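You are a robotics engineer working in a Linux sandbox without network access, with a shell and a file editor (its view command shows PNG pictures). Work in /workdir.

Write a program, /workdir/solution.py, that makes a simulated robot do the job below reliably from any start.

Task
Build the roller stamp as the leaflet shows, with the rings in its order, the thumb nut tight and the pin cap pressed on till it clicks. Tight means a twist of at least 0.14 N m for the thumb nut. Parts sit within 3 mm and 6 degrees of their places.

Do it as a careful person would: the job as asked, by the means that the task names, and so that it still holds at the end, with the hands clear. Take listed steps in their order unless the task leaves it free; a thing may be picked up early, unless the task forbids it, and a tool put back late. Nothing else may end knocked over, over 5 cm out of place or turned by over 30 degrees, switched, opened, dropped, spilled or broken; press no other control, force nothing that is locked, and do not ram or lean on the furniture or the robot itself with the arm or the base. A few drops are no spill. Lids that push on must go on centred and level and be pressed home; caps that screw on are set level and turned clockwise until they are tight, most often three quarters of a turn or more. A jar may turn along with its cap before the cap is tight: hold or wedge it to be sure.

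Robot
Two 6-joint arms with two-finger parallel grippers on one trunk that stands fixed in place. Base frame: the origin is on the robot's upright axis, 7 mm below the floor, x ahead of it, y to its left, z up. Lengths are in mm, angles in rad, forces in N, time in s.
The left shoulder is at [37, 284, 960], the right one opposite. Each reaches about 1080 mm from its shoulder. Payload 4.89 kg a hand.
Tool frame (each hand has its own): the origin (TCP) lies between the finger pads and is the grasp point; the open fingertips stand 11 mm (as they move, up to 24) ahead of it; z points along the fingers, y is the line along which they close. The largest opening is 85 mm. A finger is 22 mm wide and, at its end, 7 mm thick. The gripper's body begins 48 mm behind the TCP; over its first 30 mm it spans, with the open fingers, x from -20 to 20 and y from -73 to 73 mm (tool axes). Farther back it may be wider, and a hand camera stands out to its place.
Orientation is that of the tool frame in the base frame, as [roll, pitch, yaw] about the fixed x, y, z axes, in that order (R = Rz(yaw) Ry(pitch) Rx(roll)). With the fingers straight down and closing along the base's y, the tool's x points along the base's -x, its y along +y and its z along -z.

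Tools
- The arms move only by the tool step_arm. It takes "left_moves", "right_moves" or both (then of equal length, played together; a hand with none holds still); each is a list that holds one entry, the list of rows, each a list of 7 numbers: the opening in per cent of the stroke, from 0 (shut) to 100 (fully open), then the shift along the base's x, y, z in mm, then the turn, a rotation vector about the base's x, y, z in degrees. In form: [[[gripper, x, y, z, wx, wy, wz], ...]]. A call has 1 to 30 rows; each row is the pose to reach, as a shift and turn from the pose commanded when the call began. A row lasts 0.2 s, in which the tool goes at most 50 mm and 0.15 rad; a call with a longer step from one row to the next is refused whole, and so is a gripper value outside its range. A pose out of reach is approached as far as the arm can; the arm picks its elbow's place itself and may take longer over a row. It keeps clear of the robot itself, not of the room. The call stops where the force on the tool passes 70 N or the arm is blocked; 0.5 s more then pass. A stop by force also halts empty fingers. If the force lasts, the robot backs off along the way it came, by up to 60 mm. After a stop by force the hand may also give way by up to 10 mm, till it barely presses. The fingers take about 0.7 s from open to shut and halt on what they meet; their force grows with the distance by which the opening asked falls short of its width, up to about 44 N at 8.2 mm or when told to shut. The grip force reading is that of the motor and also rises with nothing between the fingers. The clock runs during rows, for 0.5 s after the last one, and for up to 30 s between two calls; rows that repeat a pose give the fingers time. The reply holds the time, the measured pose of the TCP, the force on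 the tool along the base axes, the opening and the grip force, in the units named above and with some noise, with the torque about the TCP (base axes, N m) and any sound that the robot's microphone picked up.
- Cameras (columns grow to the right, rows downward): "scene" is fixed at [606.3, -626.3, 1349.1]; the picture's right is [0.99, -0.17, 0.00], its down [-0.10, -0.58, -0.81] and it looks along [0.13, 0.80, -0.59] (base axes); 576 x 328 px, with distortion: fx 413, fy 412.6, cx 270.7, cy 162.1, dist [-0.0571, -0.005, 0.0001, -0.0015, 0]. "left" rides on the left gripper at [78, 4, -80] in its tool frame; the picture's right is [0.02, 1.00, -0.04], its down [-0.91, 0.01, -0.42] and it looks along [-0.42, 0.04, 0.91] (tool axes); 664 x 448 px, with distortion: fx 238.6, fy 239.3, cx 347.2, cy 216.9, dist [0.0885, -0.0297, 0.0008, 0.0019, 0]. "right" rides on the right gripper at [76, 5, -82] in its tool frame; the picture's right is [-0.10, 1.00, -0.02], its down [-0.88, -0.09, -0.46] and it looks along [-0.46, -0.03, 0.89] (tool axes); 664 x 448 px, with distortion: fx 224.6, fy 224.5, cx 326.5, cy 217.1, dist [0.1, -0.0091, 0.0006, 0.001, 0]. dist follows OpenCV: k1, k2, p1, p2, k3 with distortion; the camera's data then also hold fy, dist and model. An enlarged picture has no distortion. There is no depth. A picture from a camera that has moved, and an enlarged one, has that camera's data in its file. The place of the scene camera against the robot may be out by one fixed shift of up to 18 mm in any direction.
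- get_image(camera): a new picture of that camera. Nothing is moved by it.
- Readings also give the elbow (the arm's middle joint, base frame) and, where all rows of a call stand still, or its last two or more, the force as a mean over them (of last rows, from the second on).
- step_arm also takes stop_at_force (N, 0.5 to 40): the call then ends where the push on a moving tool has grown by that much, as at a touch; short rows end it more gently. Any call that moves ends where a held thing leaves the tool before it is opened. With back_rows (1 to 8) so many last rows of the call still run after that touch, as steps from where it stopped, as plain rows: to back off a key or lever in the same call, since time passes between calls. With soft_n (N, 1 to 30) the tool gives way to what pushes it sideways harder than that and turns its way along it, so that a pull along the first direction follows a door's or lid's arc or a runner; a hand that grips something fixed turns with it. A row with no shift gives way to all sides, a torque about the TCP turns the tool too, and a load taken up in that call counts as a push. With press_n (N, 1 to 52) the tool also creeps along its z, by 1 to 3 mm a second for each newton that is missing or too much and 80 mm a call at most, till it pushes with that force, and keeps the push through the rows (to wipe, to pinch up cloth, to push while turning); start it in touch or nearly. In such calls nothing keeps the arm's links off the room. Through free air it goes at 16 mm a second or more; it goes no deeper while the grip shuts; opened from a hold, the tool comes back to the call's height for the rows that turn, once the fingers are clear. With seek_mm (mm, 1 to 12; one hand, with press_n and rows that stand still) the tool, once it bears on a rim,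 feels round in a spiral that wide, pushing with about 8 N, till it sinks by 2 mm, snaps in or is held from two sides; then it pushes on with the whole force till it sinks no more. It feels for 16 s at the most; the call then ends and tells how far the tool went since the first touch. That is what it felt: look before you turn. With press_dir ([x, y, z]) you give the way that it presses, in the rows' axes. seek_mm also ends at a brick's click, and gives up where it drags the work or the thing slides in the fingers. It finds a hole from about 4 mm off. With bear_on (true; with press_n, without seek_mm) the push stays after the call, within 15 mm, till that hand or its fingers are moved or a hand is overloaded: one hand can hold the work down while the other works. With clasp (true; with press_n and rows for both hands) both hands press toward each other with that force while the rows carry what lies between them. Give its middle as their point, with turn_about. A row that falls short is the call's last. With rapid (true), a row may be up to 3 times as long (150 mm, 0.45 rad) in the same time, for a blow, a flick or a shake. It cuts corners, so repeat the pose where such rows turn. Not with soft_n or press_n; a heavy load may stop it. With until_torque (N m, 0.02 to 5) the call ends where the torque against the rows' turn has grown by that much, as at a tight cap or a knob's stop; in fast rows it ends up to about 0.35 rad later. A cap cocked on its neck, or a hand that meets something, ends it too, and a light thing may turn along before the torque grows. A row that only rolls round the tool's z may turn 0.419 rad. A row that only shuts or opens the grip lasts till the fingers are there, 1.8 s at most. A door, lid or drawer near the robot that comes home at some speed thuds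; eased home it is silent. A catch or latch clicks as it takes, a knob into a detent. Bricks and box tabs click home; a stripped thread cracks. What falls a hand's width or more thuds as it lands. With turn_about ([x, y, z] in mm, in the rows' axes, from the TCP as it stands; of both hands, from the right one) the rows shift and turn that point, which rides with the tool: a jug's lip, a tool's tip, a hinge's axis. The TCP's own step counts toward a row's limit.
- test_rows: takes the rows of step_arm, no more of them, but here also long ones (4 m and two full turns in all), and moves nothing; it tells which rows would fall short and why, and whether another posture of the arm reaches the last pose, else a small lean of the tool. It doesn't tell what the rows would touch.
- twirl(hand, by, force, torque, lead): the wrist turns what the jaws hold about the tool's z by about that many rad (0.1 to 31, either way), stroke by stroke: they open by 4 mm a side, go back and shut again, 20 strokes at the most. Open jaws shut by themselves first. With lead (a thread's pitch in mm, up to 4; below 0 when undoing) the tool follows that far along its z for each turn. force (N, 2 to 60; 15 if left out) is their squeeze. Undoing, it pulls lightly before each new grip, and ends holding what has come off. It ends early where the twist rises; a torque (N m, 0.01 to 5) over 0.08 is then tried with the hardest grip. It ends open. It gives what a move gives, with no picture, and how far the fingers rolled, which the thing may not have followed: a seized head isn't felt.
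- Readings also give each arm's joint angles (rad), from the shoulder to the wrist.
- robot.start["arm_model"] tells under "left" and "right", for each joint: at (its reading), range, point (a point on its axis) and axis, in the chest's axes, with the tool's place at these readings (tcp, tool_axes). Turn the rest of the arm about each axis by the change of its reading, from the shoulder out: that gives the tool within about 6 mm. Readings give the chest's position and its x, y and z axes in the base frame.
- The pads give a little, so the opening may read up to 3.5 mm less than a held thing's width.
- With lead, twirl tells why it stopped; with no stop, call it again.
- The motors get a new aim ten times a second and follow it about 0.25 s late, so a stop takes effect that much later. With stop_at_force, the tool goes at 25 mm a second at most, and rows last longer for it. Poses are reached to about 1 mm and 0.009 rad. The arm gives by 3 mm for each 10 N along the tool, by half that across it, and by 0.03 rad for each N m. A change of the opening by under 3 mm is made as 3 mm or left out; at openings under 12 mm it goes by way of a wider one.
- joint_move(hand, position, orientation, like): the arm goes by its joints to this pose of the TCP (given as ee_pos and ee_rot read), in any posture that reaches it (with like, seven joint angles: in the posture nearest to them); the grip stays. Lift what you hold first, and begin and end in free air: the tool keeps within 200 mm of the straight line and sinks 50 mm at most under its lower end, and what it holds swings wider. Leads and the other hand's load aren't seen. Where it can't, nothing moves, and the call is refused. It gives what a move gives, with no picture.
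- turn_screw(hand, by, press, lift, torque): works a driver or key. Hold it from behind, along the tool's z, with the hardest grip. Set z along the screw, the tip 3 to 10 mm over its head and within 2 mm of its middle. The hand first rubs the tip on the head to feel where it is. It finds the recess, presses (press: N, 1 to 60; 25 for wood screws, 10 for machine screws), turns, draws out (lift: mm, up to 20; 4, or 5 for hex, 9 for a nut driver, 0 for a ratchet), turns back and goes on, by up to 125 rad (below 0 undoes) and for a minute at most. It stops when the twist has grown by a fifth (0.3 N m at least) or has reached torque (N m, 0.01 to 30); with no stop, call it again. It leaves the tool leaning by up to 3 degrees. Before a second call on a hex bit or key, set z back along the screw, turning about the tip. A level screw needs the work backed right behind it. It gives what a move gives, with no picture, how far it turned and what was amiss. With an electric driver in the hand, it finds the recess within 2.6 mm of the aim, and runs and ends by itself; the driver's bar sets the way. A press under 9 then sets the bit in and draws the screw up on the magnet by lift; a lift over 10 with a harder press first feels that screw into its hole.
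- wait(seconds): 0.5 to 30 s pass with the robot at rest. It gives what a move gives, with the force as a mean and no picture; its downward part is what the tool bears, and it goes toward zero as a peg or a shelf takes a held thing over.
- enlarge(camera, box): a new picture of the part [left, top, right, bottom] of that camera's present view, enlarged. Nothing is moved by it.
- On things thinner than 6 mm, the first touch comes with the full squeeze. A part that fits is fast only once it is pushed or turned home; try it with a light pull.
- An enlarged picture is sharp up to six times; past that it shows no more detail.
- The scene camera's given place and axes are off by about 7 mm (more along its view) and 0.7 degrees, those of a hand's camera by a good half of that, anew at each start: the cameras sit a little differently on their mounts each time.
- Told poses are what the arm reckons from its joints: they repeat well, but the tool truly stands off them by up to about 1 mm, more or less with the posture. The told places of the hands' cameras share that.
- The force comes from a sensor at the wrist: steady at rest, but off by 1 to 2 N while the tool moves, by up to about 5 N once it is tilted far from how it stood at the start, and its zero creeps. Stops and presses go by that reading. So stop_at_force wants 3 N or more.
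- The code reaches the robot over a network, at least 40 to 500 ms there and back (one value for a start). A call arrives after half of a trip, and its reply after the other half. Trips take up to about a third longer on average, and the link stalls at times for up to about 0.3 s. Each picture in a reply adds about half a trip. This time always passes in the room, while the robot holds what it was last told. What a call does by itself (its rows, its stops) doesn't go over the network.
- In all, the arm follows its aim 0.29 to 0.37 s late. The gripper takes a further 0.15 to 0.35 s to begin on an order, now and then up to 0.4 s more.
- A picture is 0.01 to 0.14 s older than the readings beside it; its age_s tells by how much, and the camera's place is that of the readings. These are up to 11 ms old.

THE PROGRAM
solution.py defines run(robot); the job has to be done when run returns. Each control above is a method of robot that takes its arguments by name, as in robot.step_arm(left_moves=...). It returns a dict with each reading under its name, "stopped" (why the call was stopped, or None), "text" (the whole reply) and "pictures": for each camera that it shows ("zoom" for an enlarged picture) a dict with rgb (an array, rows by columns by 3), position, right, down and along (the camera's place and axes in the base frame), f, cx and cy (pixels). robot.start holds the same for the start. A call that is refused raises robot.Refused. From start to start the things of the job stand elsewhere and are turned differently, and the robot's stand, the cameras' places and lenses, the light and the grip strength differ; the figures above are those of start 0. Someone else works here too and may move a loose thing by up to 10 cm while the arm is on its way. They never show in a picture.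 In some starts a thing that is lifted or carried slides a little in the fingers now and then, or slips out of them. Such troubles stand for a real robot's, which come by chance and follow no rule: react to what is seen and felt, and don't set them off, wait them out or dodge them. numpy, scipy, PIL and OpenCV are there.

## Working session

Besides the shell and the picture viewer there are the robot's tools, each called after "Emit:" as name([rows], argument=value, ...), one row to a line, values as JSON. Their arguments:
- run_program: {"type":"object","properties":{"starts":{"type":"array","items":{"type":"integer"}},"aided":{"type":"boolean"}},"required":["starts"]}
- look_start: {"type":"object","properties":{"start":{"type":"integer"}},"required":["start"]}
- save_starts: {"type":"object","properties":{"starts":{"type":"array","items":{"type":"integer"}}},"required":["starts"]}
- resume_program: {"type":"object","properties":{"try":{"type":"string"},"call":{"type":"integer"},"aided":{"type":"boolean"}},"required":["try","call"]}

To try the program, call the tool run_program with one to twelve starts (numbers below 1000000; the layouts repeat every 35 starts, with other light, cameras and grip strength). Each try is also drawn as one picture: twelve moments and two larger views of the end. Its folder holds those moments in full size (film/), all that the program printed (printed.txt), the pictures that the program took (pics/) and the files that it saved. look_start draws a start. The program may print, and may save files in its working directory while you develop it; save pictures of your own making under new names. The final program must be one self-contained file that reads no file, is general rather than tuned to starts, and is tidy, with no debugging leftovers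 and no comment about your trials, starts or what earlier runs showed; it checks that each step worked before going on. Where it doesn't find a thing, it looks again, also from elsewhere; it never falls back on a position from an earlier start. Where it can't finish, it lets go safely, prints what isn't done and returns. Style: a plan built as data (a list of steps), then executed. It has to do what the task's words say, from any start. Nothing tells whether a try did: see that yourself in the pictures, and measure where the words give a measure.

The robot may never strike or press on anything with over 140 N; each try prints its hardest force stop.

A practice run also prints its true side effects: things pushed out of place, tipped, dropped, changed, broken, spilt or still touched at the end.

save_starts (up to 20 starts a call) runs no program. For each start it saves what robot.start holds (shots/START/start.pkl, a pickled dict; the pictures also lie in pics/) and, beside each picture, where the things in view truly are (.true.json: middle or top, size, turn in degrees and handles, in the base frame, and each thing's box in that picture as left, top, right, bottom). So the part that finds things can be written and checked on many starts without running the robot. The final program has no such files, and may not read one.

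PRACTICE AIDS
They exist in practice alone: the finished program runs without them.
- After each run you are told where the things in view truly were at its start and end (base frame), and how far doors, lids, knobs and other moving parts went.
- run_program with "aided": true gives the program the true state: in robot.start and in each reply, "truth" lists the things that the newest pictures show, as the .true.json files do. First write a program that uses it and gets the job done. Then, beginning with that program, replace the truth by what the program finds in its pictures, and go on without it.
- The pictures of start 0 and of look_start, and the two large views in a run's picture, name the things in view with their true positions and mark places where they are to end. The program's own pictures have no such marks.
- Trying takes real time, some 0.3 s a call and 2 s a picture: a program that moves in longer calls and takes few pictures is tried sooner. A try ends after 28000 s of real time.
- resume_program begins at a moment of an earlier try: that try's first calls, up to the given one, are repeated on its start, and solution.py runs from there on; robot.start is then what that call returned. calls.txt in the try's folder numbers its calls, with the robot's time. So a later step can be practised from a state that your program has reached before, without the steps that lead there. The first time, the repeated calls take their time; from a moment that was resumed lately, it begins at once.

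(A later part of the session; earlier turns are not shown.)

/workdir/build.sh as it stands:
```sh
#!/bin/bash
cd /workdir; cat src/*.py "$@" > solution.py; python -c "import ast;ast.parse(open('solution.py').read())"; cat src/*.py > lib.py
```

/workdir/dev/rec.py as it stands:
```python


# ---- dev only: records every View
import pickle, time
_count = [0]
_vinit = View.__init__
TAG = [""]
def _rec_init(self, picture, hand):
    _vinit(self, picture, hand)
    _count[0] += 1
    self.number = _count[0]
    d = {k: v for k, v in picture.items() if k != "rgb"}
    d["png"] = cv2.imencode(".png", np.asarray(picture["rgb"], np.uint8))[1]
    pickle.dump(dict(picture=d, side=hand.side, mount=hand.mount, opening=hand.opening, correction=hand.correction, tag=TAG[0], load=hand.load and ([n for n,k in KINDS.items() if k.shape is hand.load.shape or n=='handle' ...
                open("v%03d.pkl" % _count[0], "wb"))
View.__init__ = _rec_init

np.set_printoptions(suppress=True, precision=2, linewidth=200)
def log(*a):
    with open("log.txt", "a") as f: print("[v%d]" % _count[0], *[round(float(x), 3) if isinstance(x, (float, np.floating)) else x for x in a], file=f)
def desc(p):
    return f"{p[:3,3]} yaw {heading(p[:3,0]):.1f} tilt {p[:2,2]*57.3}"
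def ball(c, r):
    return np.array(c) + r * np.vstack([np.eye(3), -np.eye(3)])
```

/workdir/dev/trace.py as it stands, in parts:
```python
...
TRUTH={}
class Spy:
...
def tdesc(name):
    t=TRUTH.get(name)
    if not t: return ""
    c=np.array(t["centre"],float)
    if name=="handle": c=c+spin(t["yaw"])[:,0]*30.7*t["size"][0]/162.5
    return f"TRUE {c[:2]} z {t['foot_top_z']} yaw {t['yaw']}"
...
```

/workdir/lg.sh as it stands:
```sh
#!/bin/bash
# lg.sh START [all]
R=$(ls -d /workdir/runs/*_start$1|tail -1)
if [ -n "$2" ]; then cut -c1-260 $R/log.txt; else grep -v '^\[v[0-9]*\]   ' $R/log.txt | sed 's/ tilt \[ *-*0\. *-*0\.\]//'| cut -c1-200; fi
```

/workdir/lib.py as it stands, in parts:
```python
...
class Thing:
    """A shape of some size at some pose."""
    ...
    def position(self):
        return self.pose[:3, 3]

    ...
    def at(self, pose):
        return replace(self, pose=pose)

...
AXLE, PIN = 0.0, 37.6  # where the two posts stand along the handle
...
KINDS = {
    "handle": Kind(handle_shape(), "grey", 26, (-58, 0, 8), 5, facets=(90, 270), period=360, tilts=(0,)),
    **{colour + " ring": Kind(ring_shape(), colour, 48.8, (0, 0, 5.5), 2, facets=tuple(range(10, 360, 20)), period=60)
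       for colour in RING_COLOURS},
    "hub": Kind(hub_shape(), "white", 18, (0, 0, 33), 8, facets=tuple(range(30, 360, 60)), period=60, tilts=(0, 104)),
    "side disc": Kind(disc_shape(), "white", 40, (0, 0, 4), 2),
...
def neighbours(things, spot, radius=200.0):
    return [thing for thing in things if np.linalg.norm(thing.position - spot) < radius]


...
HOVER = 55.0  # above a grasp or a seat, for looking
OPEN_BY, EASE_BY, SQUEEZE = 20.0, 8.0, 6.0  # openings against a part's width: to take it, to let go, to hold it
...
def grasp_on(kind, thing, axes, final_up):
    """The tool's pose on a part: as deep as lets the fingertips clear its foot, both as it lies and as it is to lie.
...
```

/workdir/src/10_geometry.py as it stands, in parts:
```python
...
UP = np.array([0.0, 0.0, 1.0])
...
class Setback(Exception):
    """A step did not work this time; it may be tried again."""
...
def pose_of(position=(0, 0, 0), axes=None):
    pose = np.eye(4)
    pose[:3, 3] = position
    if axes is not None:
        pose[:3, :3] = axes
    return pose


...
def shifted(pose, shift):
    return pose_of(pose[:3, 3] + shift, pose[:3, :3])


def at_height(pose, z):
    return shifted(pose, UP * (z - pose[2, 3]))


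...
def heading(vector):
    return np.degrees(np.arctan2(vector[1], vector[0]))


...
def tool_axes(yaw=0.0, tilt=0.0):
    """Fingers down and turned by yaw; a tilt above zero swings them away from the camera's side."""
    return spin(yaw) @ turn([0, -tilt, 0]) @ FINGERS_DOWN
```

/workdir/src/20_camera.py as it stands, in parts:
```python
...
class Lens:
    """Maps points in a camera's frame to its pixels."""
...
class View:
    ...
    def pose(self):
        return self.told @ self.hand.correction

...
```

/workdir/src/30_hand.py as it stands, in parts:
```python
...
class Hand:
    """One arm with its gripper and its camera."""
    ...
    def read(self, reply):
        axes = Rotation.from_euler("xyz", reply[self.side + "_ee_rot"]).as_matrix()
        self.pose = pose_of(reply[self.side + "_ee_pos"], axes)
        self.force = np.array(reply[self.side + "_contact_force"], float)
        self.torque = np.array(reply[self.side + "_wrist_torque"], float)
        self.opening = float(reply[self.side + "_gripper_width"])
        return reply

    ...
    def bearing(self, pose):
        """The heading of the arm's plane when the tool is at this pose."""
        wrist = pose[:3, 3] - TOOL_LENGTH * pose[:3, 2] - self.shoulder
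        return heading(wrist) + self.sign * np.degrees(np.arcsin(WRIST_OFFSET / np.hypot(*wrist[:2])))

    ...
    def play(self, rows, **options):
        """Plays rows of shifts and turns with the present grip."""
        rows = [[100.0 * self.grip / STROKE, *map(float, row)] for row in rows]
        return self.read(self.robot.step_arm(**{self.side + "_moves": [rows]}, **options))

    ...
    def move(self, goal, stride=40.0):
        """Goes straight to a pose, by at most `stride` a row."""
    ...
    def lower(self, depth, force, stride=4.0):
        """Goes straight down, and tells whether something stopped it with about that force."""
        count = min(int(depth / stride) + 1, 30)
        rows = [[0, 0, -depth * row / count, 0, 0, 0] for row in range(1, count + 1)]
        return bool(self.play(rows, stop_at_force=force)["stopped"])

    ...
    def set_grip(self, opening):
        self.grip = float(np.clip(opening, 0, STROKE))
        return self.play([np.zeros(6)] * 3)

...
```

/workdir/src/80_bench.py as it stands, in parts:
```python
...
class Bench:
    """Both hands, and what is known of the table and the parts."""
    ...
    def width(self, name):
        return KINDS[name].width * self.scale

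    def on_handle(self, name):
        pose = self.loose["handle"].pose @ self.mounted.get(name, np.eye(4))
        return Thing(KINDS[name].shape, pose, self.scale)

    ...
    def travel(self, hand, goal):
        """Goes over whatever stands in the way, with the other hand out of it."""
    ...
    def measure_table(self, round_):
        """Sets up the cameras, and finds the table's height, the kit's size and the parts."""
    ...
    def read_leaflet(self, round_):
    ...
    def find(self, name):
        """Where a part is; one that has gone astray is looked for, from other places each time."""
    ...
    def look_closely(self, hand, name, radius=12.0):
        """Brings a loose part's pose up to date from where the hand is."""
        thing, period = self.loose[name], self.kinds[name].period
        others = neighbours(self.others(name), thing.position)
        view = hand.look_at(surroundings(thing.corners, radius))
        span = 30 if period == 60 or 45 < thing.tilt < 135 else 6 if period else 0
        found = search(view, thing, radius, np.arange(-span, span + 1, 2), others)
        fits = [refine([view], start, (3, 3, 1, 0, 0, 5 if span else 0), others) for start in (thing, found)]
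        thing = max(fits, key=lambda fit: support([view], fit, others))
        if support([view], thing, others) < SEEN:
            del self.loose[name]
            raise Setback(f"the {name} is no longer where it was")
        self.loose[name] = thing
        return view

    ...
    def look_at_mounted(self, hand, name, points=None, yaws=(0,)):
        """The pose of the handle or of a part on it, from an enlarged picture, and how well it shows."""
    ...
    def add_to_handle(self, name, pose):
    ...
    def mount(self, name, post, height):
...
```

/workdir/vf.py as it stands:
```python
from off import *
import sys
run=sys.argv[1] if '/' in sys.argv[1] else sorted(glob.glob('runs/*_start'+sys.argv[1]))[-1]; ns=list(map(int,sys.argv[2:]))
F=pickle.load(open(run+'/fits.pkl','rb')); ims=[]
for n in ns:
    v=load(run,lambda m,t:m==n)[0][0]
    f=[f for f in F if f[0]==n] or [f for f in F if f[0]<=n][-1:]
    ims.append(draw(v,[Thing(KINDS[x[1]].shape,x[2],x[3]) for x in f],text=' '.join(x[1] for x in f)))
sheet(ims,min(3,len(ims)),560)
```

```bash
cd /workdir && ./lg.sh 2 all | grep -E 'press_n|slid'; ./lg.sh 2 all | grep -E '^\[v65|^\[v79'; python vf.py 2 64 65 67 79 81 73
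```

```text
[v19]   #47  r [15.5  0.   0.   0.   0.   0.   0. ] {'press_n': 7, 'press_dir': [0, 0, -1]} -> [769.2  39.1 809.3] F [-1.2 -0.9  8.6] Tz 0.02 w 19.3 
[v19] slid 0.917
[v27]   #74  l [54.2  0.   0.   0.   0.   0.   0. ] {'press_n': 7, 'press_dir': [0, 0, -1]} -> [769.4  37.7 787.9] F [-1.5  1.3  8.4] Tz 0.0 w 52.4 
[v27] slid 0.67
[v35]   #101  r [54.2  0.   0.   0.   0.   0.   0. ] {'press_n': 7, 'press_dir': [0, 0, -1]} -> [769.7  38.  798.8] F [-2.2 -1.3  7.4] Tz 0.01 w 52.4 
[v35] slid -0.233
[v43]   #125  l [54.2  0.   0.   0.   0.   0.   0. ] {'press_n': 7, 'press_dir': [0, 0, -1]} -> [769.1  37.6 811.5] F [-1.3  1.6  6.3] Tz 0.01 w 52.4 
[v43] slid -0.179
[v51]   #147  l [54.2  0.   0.   0.   0.   0.   0. ] {'press_n': 7, 'press_dir': [0, 0, -1]} -> [768.8  37.8 822.7] F [-1.7  1.   8.1] Tz 0.02 w 52.4 
[v51] slid 0.398
[v58]   #173  r [43.2  0.   0.   0.   0.   0.   0. ] {'press_n': 7, 'press_dir': [0, 0, -1]} -> [770.   38.5 833.2] F [-2.1 -1.1  7.5] Tz 0.02 w 42.8 
[v58] slid -1.985
[v65]   #197  l [25.1  0.   0.   0.   0.   0.   0. ] {'press_n': 7, 'press_dir': [0, 0, -1]} -> [768.5  38.2 853. ] F [1.6 1.7 6. ] Tz -0.02 w 27.7 
[v65] slid 5.068
[v72]   #223  r [23.1  0.   0.   0.   0.   0.   0. ] {'press_n': 7, 'press_dir': [0, 0, -1]} -> [759.4  -0.4 812.2] F [-0.7 -0.3  0.2] Tz 0.01 w 25.5 
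[v72] slid -2.145
[v79]   #249  l [11.8  0.   0.   0.   0.   0.   0. ] {'press_n': 7, 'press_dir': [0, 0, -1]} -> [759.5  -0.7 841.3] F [-1.1  0.9  7.2] Tz 0.0 w 16.0 
[v79] slid 1.014
[v65] mounted handle [768.16  37.88 752.46] yaw -102.3 tilt [0. 0.] rel [ 0.54 -0.75  0.13] sup 0.766 TRUE [769.61  37.97] z [750.0, 830.0] yaw -103.0
[v65]   #196  l [ 25.1 -29.9  -0.6  -8.3   0.1   0.   -0. ]  -> [767.7  38.4 865.2] F [ 0.2  0.5 -0.6] Tz 0.0 w 27.7 
[v65]   #197  l [25.1  0.   0.   0.   0.   0.   0. ] {'press_n': 7, 'press_dir': [0, 0, -1]} -> [768.5  38.2 853. ] F [1.6 1.7 6. ] Tz -0.02 w 27.7 
[v65] slid 5.068
[v65]   #198  l [42.  0.  0.  0.  0.  0.  0.]  -> [768.6  38.2 853. ] F [-0.1  1.   0.2] Tz 0.0 w 36.1 
[v65]   #199  l [42.   0.   0.  19.1 -0.   0.  -0. ]  -> [768.2  38.2 868.7] F [ 0.6  0.8 -0.1] Tz 0.01 w 36.1 
[v65]   #200  l [42.  28.9  0.2  3.4  0.   0.   0. ]  -> [796.7  38.2 871.5] F [0.2 0.  0.3] Tz -0.01 w 36.1 
[v65]   #201  l [42.   0.4  0.2  0.6  0.  -0.1  0. ]  -> [796.7  38.2 871.7] F [0.2 0.5 0. ] Tz 0.0 w 36.1 
[v79] mounted handle [768.67  37.54 751.44] yaw -103.8 tilt [0. 0.] rel [0.5  0.08 0.01] sup 0.96 TRUE [768.61  38.97] z [750.0, 830.0] yaw -103.0
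[v79]   #247  l [ 11.8  -1.2  27.5 -21.4   0.2   0.3  -0. ]  -> [759.1  -1.3 852.8] F [0.1 0.6 0.3] Tz 0.01 w 16.0 
[v79]   #248  l [11.8 -0.1  0.4 -1.  -0.3  0.1  0. ]  -> [758.9  -0.1 851.5] F [0.4 0.6 0.9] Tz 0.0 w 16.0 
[v79]   #249  l [11.8  0.   0.   0.   0.   0.   0. ] {'press_n': 7, 'press_dir': [0, 0, -1]} -> [759.5  -0.7 841.3] F [-1.1  0.9  7.2] Tz 0.0 w 16.0 
[v79] slid 1.014
[v79]   #250  l [28.2  0.   0.   0.   0.   0.   0. ]  -> [759.5  -0.7 841.3] F [-0.1  0.6  0.9] Tz 0.01 w 24.1 
[v79]   #251  l [28.2  0.   0.  30.3  0.   0.  -0. ]  -> [759.   -0.5 868.5] F [-0.4  0.9  0. ] Tz -0.01 w 24.4 
[v79]   #252  l [ 28.2   0.2 -28.4   3.1   0.    0.   -0. ]  -> [759.  -29.2 871.7] F [0.3 0.7 0.2] Tz 0.0 w 24.4 
```

View /workdir/m2.png

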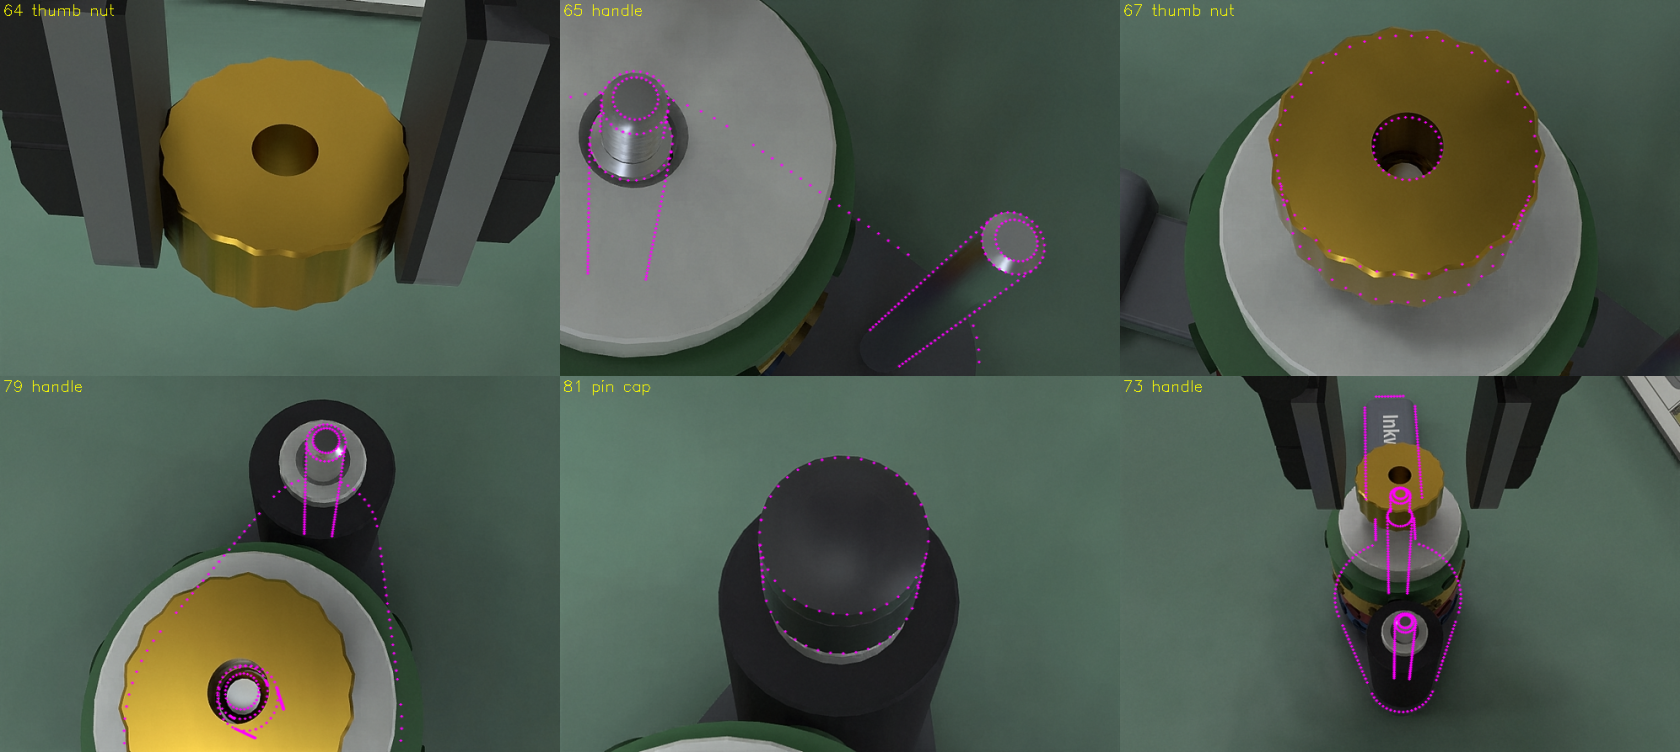

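```bash
cd /workdir
cat > dev/exp2.py <<'EOF'

def run(robot):
    robot=Spy(robot); s=robot.start
    h=Hand.__new__(Hand); h.robot=robot; h.side="left"; h.sign=1; h.read(s); h.grip=25.1*.85; h.shoulder=np.array([60,420,960.])
    def tr():
        r=robot.get_image(camera="left"); log(tdesc("thumb nut"),tdesc("handle"),"tool",desc(h.pose),r["t"])
    tr(); log(TRUTH["thumb nut"])
    for by in (3,6,12,12,12):
        h.read(robot.twirl(hand="left",by=by,force=15,torque=0.2,lead=1.0)); tr()
EOF
./build.sh dev/rec.py dev/trace.py dev/exp2.py
```

```text
(no output)
```

Emit:
resume_program(try="014_start2", call=197, aided=true)

```text
start 2: the program crashed; ended at 303 s after 1 calls; force stops 0; side effects: roller nut is still touched; picture: runs/015_start2/film.png
truly, at the start (base frame, mm): roller stamp handle middle [777.0, 71.0, 790.0], turned -104.0 degrees; roller hub middle [806.0, -45.0, 775.0], turned 115.0 degrees; blue bone ring middle [676.0, -72.0, 755.0], turned -17.0 degrees; red heart ring middle [839.0, -130.0, 755.0], turned -157.0 degrees; yellow paw ring middle [848.0, 191.0, 755.0], turned -116.0 degrees; green dot ring middle [862.0, 97.0, 755.0], turned -172.0 degrees; side disc middle [774.0, -221.0, 754.0], turned 57.0 degrees; ink roller middle [694.0, -137.0, 776.0], turned 100.0 degrees; thumb nut middle [625.0, 115.0, 757.0], turned -90.0 degrees; pin cap middle [742.0, 233.0, 757.0], turned -179.0 degrees; battery lamp middle [679.0, 277.0, 784.0], turned -83.0 degrees
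truly, at the end (base frame, mm): roller stamp handle middle [776.0, 71.0, 790.0], turned -103.0 degrees; blue bone ring middle [769.0, 39.0, 768.0], turned -45.0 degrees; red heart ring middle [769.0, 39.0, 780.0], turned -105.0 degrees; yellow paw ring middle [768.0, 39.0, 792.0], turned 15.0 degrees; green dot ring middle [768.0, 39.0, 804.0], turned -105.0 degrees; side disc middle [769.0, 38.0, 814.0], turned 103.0 degrees; ink roller middle [694.0, -137.0, 776.0], turned 100.0 degrees; thumb nut middle [769.0, 39.0, 832.0], turned -80.0 degrees; pin cap middle [742.0, 233.0, 757.0], turned -179.0 degrees; battery lamp middle [679.0, 277.0, 784.0], turned -83.0 degrees; leaflet middle [1041.0, 1.0, 887.0], turned -92.0 degrees; light box lid middle [846.0, 298.0, 764.0], turned -92.0 degrees; yellow baby t-shirt middle [800.0, -413.0, 772.0], its own corners (two of the hem, then the upper outer ends) [[772.0, -460.0, 751.0], [742.0, -399.0, 751.0], [771.0, -365.0, 751.0], [865.0, -493.0, 751.0]], the middle of its top edge [792.0, -384.0, 780.0], 28% lying open; light box case middle [836.0, 473.0, 795.0], turned -109.0 degrees
Traceback (most recent call last):
  File "solution.py", line 1375, in run
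    tr(); log(TRUTH["thumb nut"])
    ~~^^
  File "solution.py", line 1374, in tr
    r=robot.get_image(camera="left"); log(tdesc("thumb nut"),tdesc("handle"),"tool",desc(h.pose),r["t"])
                                                                                                 ~^^^^^
KeyError: 't'
```

```bash
cd /workdir && R=$(ls -d runs/*|tail -1); cut -c1-700 $R/log.txt
```

```text
cut: runs/015_start2/log.txt: No such file or directory
```

```bash
cd /workdir && sed -i 's/,r\["t"\])/)/; s/log(TRUTH\["thumb nut"\])/log(TRUTH.get("thumb nut"))/' dev/exp2.py && ./build.sh dev/rec.py dev/trace.py dev/exp2.py
```

```text
(no output)
```

Emit:
resume_program(try="014_start2", call=197, aided=true)

```text
start 2: the program ran to its end; ended at 500 s after 11 calls; force stops 0; side effects: none; picture: runs/016_start2/film.png
truly, at the start (base frame, mm): roller stamp handle middle [777.0, 71.0, 790.0], turned -104.0 degrees; roller hub middle [806.0, -45.0, 775.0], turned 115.0 degrees; blue bone ring middle [676.0, -72.0, 755.0], turned -17.0 degrees; red heart ring middle [839.0, -130.0, 755.0], turned -157.0 degrees; yellow paw ring middle [848.0, 191.0, 755.0], turned -116.0 degrees; green dot ring middle [862.0, 97.0, 755.0], turned -172.0 degrees; side disc middle [774.0, -221.0, 754.0], turned 57.0 degrees; ink roller middle [694.0, -137.0, 776.0], turned 100.0 degrees; thumb nut middle [625.0, 115.0, 757.0], turned -90.0 degrees; pin cap middle [742.0, 233.0, 757.0], turned -179.0 degrees; battery lamp middle [679.0, 277.0, 784.0], turned -83.0 degrees
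truly, at the end (base frame, mm): roller stamp handle middle [774.0, 75.0, 790.0], turned -100.0 degrees; blue bone ring middle [768.0, 43.0, 768.0], turned -42.0 degrees; red heart ring middle [768.0, 43.0, 780.0], turned -102.0 degrees; yellow paw ring middle [768.0, 43.0, 792.0], turned 18.0 degrees; green dot ring middle [768.0, 43.0, 804.0], turned -102.0 degrees; side disc middle [768.0, 43.0, 814.0], turned 106.0 degrees; ink roller middle [694.0, -137.0, 776.0], turned 100.0 degrees; thumb nut middle [768.0, 43.0, 827.0], turned -137.0 degrees; pin cap middle [742.0, 233.0, 757.0], turned -179.0 degrees; battery lamp middle [679.0, 277.0, 784.0], turned -83.0 degrees; leaflet middle [1041.0, 1.0, 887.0], turned -92.0 degrees; light box lid middle [846.0, 298.0, 764.0], turned -92.0 degrees; yellow baby t-shirt middle [800.0, -413.0, 772.0], its own corners (two of the hem, then the upper outer ends) [[772.0, -460.0, 751.0], [742.0, -399.0, 751.0], [771.0, -365.0, 751.0], [865.0, -493.0, 751.0]], the middle of its top edge [792.0, -384.0, 780.0], 28% lying open; light box case middle [836.0, 473.0, 795.0], turned -109.0 degrees
```

```bash
cd /workdir && R=$(ls -d runs/*|tail -1); cut -c1-700 $R/log.txt
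```

```text
[v0] TRUE [769.  39.] z [825.0, 840.0] yaw -80.0 TRUE [768.61  38.97] z [750.0, 830.0] yaw -103.0 tool [768.3  38.1 852.9] yaw -179.7 tilt [-0.63 -0.21]
[v0] {'name': 'thumb nut', 'centre': [769.0, 39.0, 832.0], 'size': [28.0, 28.0, 15.0], 'yaw': -80.0, 'tilt': 0, 'foot_top_z': [825.0, 840.0]}
[v0]   #2 twirl l  {'hand': 'left', 'by': 3, 'force': 15, 'torque': 0.2, 'lead': 1.0} -> [768.3  37.9 852.7] F [0.6 1.  0.4] Tz -0.01 w 41.7  fingers rolled: 3.002 strokes: 3
[v0] TRUE [768.  38.] z [824.0, 839.0] yaw 108.0 TRUE [768.05  39.1 ] z [750.0, 830.0] yaw -104.0 tool [768.3  37.9 852.7] yaw 128.4 tilt [-0.84 -0.01]
[v0]   #4 twirl l  {'hand': 'left', 'by': 6, 'force': 15, 'torque': 0.2, 'lead': 1.0} -> [768.4  38.8 851.9] F [0.1 0.  0.2] Tz 0.0 w 41.7  fingers rolled: 6.004 strokes: 4
[v0] TRUE [768.  39.] z [823.0, 838.0] yaw 124.0 TRUE [767.94  39.4 ] z [750.0, 830.0] yaw -106.0 tool [768.4  38.8 851.9] yaw 144.1 tilt [-0.93 -0.21]
[v0]   #6 twirl l  {'hand': 'left', 'by': 12, 'force': 15, 'torque': 0.2, 'lead': 1.0} -> [768.2  39.1 850.1] F [ 0.2 -0.1  0.1] Tz -0.01 w 41.7  fingers rolled: 12.008 strokes: 6
[v0] TRUE [768.  39.] z [821.0, 836.0] yaw 156.0 TRUE [767.94  39.4 ] z [750.0, 830.0] yaw -106.0 tool [768.2  39.1 850.1] yaw 176.2 tilt [-1.32 -0.92]
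[v0]   #8 twirl l  {'hand': 'left', 'by': 12, 'force': 15, 'torque': 0.2, 'lead': 1.0} -> [769.5  38.9 848.9] F [-0.1  0.8 -0.1] Tz 0.01 w 41.7  fingers rolled: 12.008 strokes: 5
[v0] TRUE [768.  38.] z [819.0, 834.0] yaw -171.0 TRUE [767.35  39.16] z [750.0, 830.0] yaw -136.0 tool [769.5  38.9 848.9] yaw 28.8 tilt [-1.78 -0.68]
[v0]   #10 twirl l  {'hand': 'left', 'by': 12, 'force': 15, 'torque': 0.2, 'lead': 1.0} -> [769.4  43.2 849.2] F [0.  0.5 0.2] Tz -0.01 w 41.7  fingers rolled: 12.008 strokes: 5
[v0] TRUE [768.  43.] z [819.0, 834.0] yaw -137.0 TRUE [768.29  42.63] z [750.0, 830.0] yaw -100.0 tool [769.4  43.2 849.2] yaw 61.2 tilt [-2.24 -0.67]
```

```bash
cd /workdir
cat > dev/exp2.py <<'EOF'

def run(robot):
    robot=Spy(robot); s=robot.start
    h=Hand.__new__(Hand); h.robot=robot; h.side="left"; h.sign=1; h.read(s); h.grip=25.1*.85; h.shoulder=np.array([60,420,960.])
    def tr():
        r=robot.get_image(camera="left"); log(tdesc("thumb nut"),tdesc("handle"),"tool",desc(h.pose))
    tr(); xy=h.pose[:2,3].copy()
    for i in range(8):
        h.set_grip(38); tr()
        h.move(pose_of([*xy,h.pose[2,3]],tool_axes(h.bearing(h.pose)+150)))
        h.set_grip(15)
        r=h.play([[0,0,0,0,0,-10*k] for k in range(1,31)],press_n=20,until_torque=0.1); tr()
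        if r["stopped"]: break
    for i in range(8):
        r=h.play([[0,0,0,0,0,-k] for k in (1,2,3,3,3,3,3,3)],press_n=30); tr()
        if abs(h.torque[2])>0.3: break
EOF
./build.sh dev/rec.py dev/trace.py dev/exp2.py
```

```text
(no output)
```

Emit:
resume_program(try="014_start2", call=197, aided=true)

```text
start 2: the program ran to its end; ended at 334 s after 23 calls; force stops 0; side effects: roller cheek is still touched; roller nut is still touched; picture: runs/017_start2/film.png
truly, at the start (base frame, mm): roller stamp handle middle [777.0, 71.0, 790.0], turned -104.0 degrees; roller hub middle [806.0, -45.0, 775.0], turned 115.0 degrees; blue bone ring middle [676.0, -72.0, 755.0], turned -17.0 degrees; red heart ring middle [839.0, -130.0, 755.0], turned -157.0 degrees; yellow paw ring middle [848.0, 191.0, 755.0], turned -116.0 degrees; green dot ring middle [862.0, 97.0, 755.0], turned -172.0 degrees; side disc middle [774.0, -221.0, 754.0], turned 57.0 degrees; ink roller middle [694.0, -137.0, 776.0], turned 100.0 degrees; thumb nut middle [625.0, 115.0, 757.0], turned -90.0 degrees; pin cap middle [742.0, 233.0, 757.0], turned -179.0 degrees; battery lamp middle [679.0, 277.0, 784.0], turned -83.0 degrees
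truly, at the end (base frame, mm): roller stamp handle middle [778.0, 69.0, 790.0], turned -105.0 degrees; blue bone ring middle [769.0, 38.0, 768.0], turned -66.0 degrees; red heart ring middle [770.0, 38.0, 780.0], turned -126.0 degrees; yellow paw ring middle [769.0, 38.0, 792.0], turned -6.0 degrees; green dot ring middle [769.0, 39.0, 804.0], turned -128.0 degrees; side disc middle [769.0, 37.0, 814.0], turned 76.0 degrees; ink roller middle [694.0, -137.0, 776.0], turned 100.0 degrees; thumb nut middle [769.0, 38.0, 832.0], turned -169.0 degrees; pin cap middle [742.0, 233.0, 757.0], turned -179.0 degrees; battery lamp middle [679.0, 277.0, 784.0], turned -83.0 degrees; leaflet middle [1041.0, 1.0, 887.0], turned -92.0 degrees; light box lid middle [846.0, 298.0, 764.0], turned -92.0 degrees; yellow baby t-shirt middle [800.0, -413.0, 772.0], its own corners (two of the hem, then the upper outer ends) [[772.0, -460.0, 751.0], [742.0, -399.0, 751.0], [771.0, -365.0, 751.0], [865.0, -493.0, 751.0]], the middle of its top edge [792.0, -384.0, 780.0], 28% lying open; light box case middle [836.0, 473.0, 795.0], turned -109.0 degrees
```

```bash
cd /workdir && R=$(ls -d runs/*|tail -1); cut -c1-400 $R/log.txt | grep -v '44.7\|17.6  0.   0.   0.   0.   0.   0. '
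```

```text
[v0] TRUE [769.  39.] z [825.0, 840.0] yaw -80.0 TRUE [768.61  38.97] z [750.0, 830.0] yaw -103.0 tool [768.3  38.1 852.9] yaw -179.7 tilt [-0.63 -0.21]
[v0] TRUE [769.  39.] z [825.0, 840.0] yaw -80.0 TRUE [768.61  38.97] z [750.0, 830.0] yaw -103.0 tool [768.4  38.1 852.9] yaw -179.7 tilt [-0.63 -0.21]
[v0]   #6  l [  17.6    0.     0.     0.     0.     0.  -300. ] {'press_n': 20, 'until_torque': 0.1} -> [768.4  37.6 841.7] F [1.1 0.9 1.5] Tz -0.03 w 27.2 stopped in row 8 (left hand): the torque grew by the amount asked; the commanded pose is now the measured one
[v0] TRUE [769.  38.] z [825.0, 840.0] yaw -145.0 TRUE [768.49  38.25] z [750.0, 830.0] yaw -105.0 tool [768.4  37.6 841.7] yaw -120.9 tilt [ 0.08 -0.05]
[v0]   #8  l [17.6  0.   0.   0.   0.   0.  -3. ] {'press_n': 30} -> [768.6  37.5 841.6] F [-5.3  3.6 28.5] Tz 0.06 w 27.7 
[v0] TRUE [769.  38.] z [825.0, 840.0] yaw -148.0 TRUE [768.49  38.25] z [750.0, 830.0] yaw -105.0 tool [768.6  37.5 841.6] yaw -123.7 tilt [ 0.17 -0.11]
[v0]   #10  l [17.6  0.   0.   0.   0.   0.  -3. ] {'press_n': 30} -> [768.7  37.4 841.6] F [-6.3  4.  30.8] Tz 0.06 w 27.7 
[v0] TRUE [769.  38.] z [825.0, 840.0] yaw -151.0 TRUE [768.49  38.25] z [750.0, 830.0] yaw -105.0 tool [768.7  37.4 841.6] yaw -126.4 tilt [ 0.17 -0.12]
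[v0]   #12  l [17.6  0.   0.   0.   0.   0.  -3. ] {'press_n': 30} -> [768.8  37.4 841.6] F [-5.6  4.4 31. ] Tz 0.04 w 27.7 
[v0] TRUE [769.  38.] z [825.0, 840.0] yaw -154.0 TRUE [768.49  38.25] z [750.0, 830.0] yaw -105.0 tool [768.8  37.4 841.6] yaw -129.5 tilt [ 0.25 -0.2 ]
[v0]   #14  l [17.6  0.   0.   0.   0.   0.  -3. ] {'press_n': 30} -> [768.9  37.3 841.6] F [-5.6  3.9 29. ] Tz 0.06 w 27.7 
[v0] TRUE [769.  38.] z [825.0, 840.0] yaw -157.0 TRUE [768.49  38.25] z [750.0, 830.0] yaw -105.0 tool [768.9  37.3 841.6] yaw -132.6 tilt [ 0.24 -0.22]
[v0]   #16  l [17.6  0.   0.   0.   0.   0.  -3. ] {'press_n': 30} -> [769.   37.1 841.7] F [-6.2  4.  31. ] Tz 0.05 w 27.7 
[v0] TRUE [769.  38.] z [825.0, 840.0] yaw -160.0 TRUE [768.49  38.25] z [750.0, 830.0] yaw -105.0 tool [769.   37.1 841.7] yaw -135.4 tilt [ 0.23 -0.23]
[v0]   #18  l [17.6  0.   0.   0.   0.   0.  -3. ] {'press_n': 30} -> [769.   37.1 841.7] F [-6.5  3.8 30.6] Tz 0.07 w 27.2 
[v0] TRUE [769.  38.] z [825.0, 840.0] yaw -163.0 TRUE [768.49  38.25] z [750.0, 830.0] yaw -105.0 tool [769.   37.1 841.7] yaw -138.5 tilt [ 0.21 -0.24]
[v0]   #20  l [17.6  0.   0.   0.   0.   0.  -3. ] {'press_n': 30} -> [769.1  37.  841.6] F [-6.1  3.6 30.2] Tz 0.07 w 27.2 
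[v0] TRUE [769.  38.] z [825.0, 840.0] yaw -166.0 TRUE [769.49  38.25] z [750.0, 830.0] yaw -105.0 tool [769.1  37.  841.6] yaw -141.4 tilt [ 0.29 -0.18]
[v0]   #22  l [17.6  0.   0.   0.   0.   0.  -3. ] {'press_n': 30} -> [769.2  37.  841.6] F [-5.8  4.1 30.1] Tz 0.06 w 27.2 
[v0] TRUE [769.  38.] z [825.0, 840.0] yaw -169.0 TRUE [769.49  37.25] z [750.0, 830.0] yaw -105.0 tool [769.2  37.  841.6] yaw -144.3 tilt [ 0.28 -0.19]
```

```bash
cd /workdir
cat > src/85_fasten.py <<'EOF'

    # fastening

    def brace(self, handle):
        """The hand that can steady the handle by its grip while the other one turns the nut, with its pose and cost."""
        backward = -handle.pose[:3, 0]
        hand = max(self.hands, key=lambda hand: hand.sign * backward[1])
        kind = replace(KINDS["handle"], hold=(-90, 0, 8))
        return hand, grasp_on(kind, handle, tool_axes(heading(-backward), 35), UP)

    def steady_handle(self):
        hand, grasp = self.brace(self.find("handle"))
        hand.set_grip(self.width("handle") + OPEN_BY)
        self.travel(hand, shifted(grasp, HOVER * UP))
        self.look_closely(hand, "handle")
        hand.move(shifted(self.brace(self.loose["handle"])[1], 30 * UP))
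        if hand.lower(30, force=6):
            raise Setback("something is in the way of holding the handle")
        hand.set_grip(self.width("handle") - SQUEEZE)
        if abs(hand.opening - self.width("handle")) > 3.5:
            raise Setback("the fingers did not close on the handle")
        return hand
EOF
cat >> dev/trace.py <<'EOF'
def save_state(b,label,extra=None):
    d=dict(call=b.robot.n,table=b.table,scale=b.scale,mounted=b.mounted,loose={n:t.pose for n,t in b.loose.items()},clutter=b.clutter,top=b.top,extra=extra,
           hands=[dict(side=h.side,sign=h.sign,grip=h.grip,shoulder=h.shoulder,lens=h.lens.__dict__,mount=h.mount,correction=h.correction) for h in b.hands])
    pickle.dump(d,open("state_%s.pkl"%label,"wb"))
def restore_state(robot):
    import base64,zlib
    d=pickle.loads(zlib.decompress(base64.b64decode(STATE)))
    init=Hand.__init__
    def fake(h,robot,side):
        h.__dict__.update([x for x in d["hands"] if x["side"]==side][0]); l=Lens.__new__(Lens); l.__dict__.update(h.lens); h.lens=l; h.robot=robot; h.load=None; h.read(robot.start)
    Hand.__init__=fake; b=Bench(robot); Hand.__init__=init
    b.table,b.scale,b.clutter,b.top=d["table"],d["scale"],d["clutter"],d["top"]
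    b.loose={n:Thing(KINDS[n].shape,p,b.scale) for n,p in d["loose"].items()}
    for n,p in d["mounted"].items(): b.add_to_handle(n,p)
    return b,d["extra"]
EOF
cat > mkresume.py <<'EOF'
import sys,pickle,zlib,base64
raw=open(f'runs/{sys.argv[1]}/state_{sys.argv[2]}.pkl','rb').read()
open('dev/state.py','w').write('\nSTATE=%r\n'%base64.b64encode(zlib.compress(raw)).decode()); print('call',pickle.loads(raw)['call'])
EOF
python - <<'EOF'
p='/workdir/src/80_bench.py'; s=open(p).read()
s=s.replace('''        others = neighbours(self.others(name), thing.position)
''','''        if name == "handle":
            thing = thing.at(at_height(thing.pose, self.table))
        others = neighbours(self.others(name), thing.position)
''')
open(p,'w').write(s)
EOF
cat > dev/exp1.py <<'EOF'

def run(robot):
    robot=Spy(robot); b=Bench(robot)
    b.measure_table(0); order=b.read_leaflet(0); log(order)
    seq=[("hub",AXLE,7)]+[(c+" ring",AXLE,10.5+11.1*i) for i,c in enumerate(order)]+[("side disc",AXLE,56),("thumb nut",AXLE,70)]
    for i,(name,post,z) in enumerate(seq):
        save_state(b,i); log("=====",name); b.mount(name,post,z)
    save_state(b,"nut")
    holder=b.steady_handle(); h=[x for x in b.hands if x is not holder][0]
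    nut=b.on_handle("thumb nut"); g=grasp_on(KINDS["thumb nut"],nut,tool_axes(h.bearing(h.pose)),UP)
    h.set_grip(40); h.move(shifted(g,80*UP)); h.move(shifted(g,30*UP)); b.look_closely(h,"handle"); nut,_=b.look_at_mounted(h,"thumb nut")
    h.move(grasp_on(KINDS["thumb nut"],nut,g[:3,:3],UP)); nut,_=b.look_at_mounted(h,"thumb nut");h.move(grasp_on(KINDS["thumb nut"],nut,g[:3,:3],UP))
    save_state(b,"held"); xy=nut.position[:2]
    def tr():
        r=robot.get_image(camera=h.side); log(tdesc("thumb nut"),tdesc("handle"),"tool",desc(h.pose))
    for i in range(8):
        h.set_grip(38)
        h.move(pose_of([*xy,h.pose[2,3]],tool_axes(h.bearing(h.pose)+150)))
        h.set_grip(24); save_state(b,"s%d"%i)
        r=h.play([[0,0,-k/36,0,0,-10*k] for k in range(1,31)],until_torque=0.08); tr(); log(r[h.side+"_finger_force"])
        if r["stopped"]: break
EOF
./build.sh dev/rec.py dev/trace.py dev/exp1.py
```

```text
(no output)
```

Emit:
run_program(starts=[2], aided=true)

```text
start 2: the program ran to its end; ended at 475 s after 264 calls; force stops 0; side effects: roller handle is still touched; roller nut is still touched; picture: runs/018_start2/film.png
truly, at the start (base frame, mm): roller stamp handle middle [777.0, 71.0, 790.0], turned -104.0 degrees; roller hub middle [806.0, -45.0, 775.0], turned 115.0 degrees; blue bone ring middle [676.0, -72.0, 755.0], turned -17.0 degrees; red heart ring middle [839.0, -130.0, 755.0], turned -157.0 degrees; yellow paw ring middle [848.0, 191.0, 755.0], turned -116.0 degrees; green dot ring middle [862.0, 97.0, 755.0], turned -172.0 degrees; side disc middle [774.0, -221.0, 754.0], turned 57.0 degrees; ink roller middle [694.0, -137.0, 776.0], turned 100.0 degrees; thumb nut middle [625.0, 115.0, 757.0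], turned -90.0 degrees; pin cap middle [742.0, 233.0, 757.0], turned -179.0 degrees; battery lamp middle [679.0, 277.0, 784.0], turned -83.0 degrees
truly, at the end (base frame, mm): roller stamp handle middle [777.0, 71.0, 790.0], turned -104.0 degrees; blue bone ring middle [770.0, 39.0, 768.0], turned -45.0 degrees; red heart ring middle [770.0, 39.0, 780.0], turned -105.0 degrees; yellow paw ring middle [770.0, 38.0, 792.0], turned -105.0 degrees; green dot ring middle [770.0, 39.0, 804.0], turned -105.0 degrees; side disc middle [770.0, 39.0, 814.0], turned 102.0 degrees; ink roller middle [694.0, -137.0, 776.0], turned 100.0 degrees; thumb nut middle [769.0, 39.0, 827.0], turned -140.0 degrees; light box lid middle [846.0, 298.0, 764.0], turned -92.0 degrees; battery lamp middle [679.0, 277.0, 784.0], turned -83.0 degrees; leaflet middle [1041.0, 1.0, 887.0], turned -92.0 degrees; light box case middle [836.0, 473.0, 795.0], turned -109.0 degrees; leaflet middle [1057.0, 450.0, 887.0], turned -91.0 degrees
```

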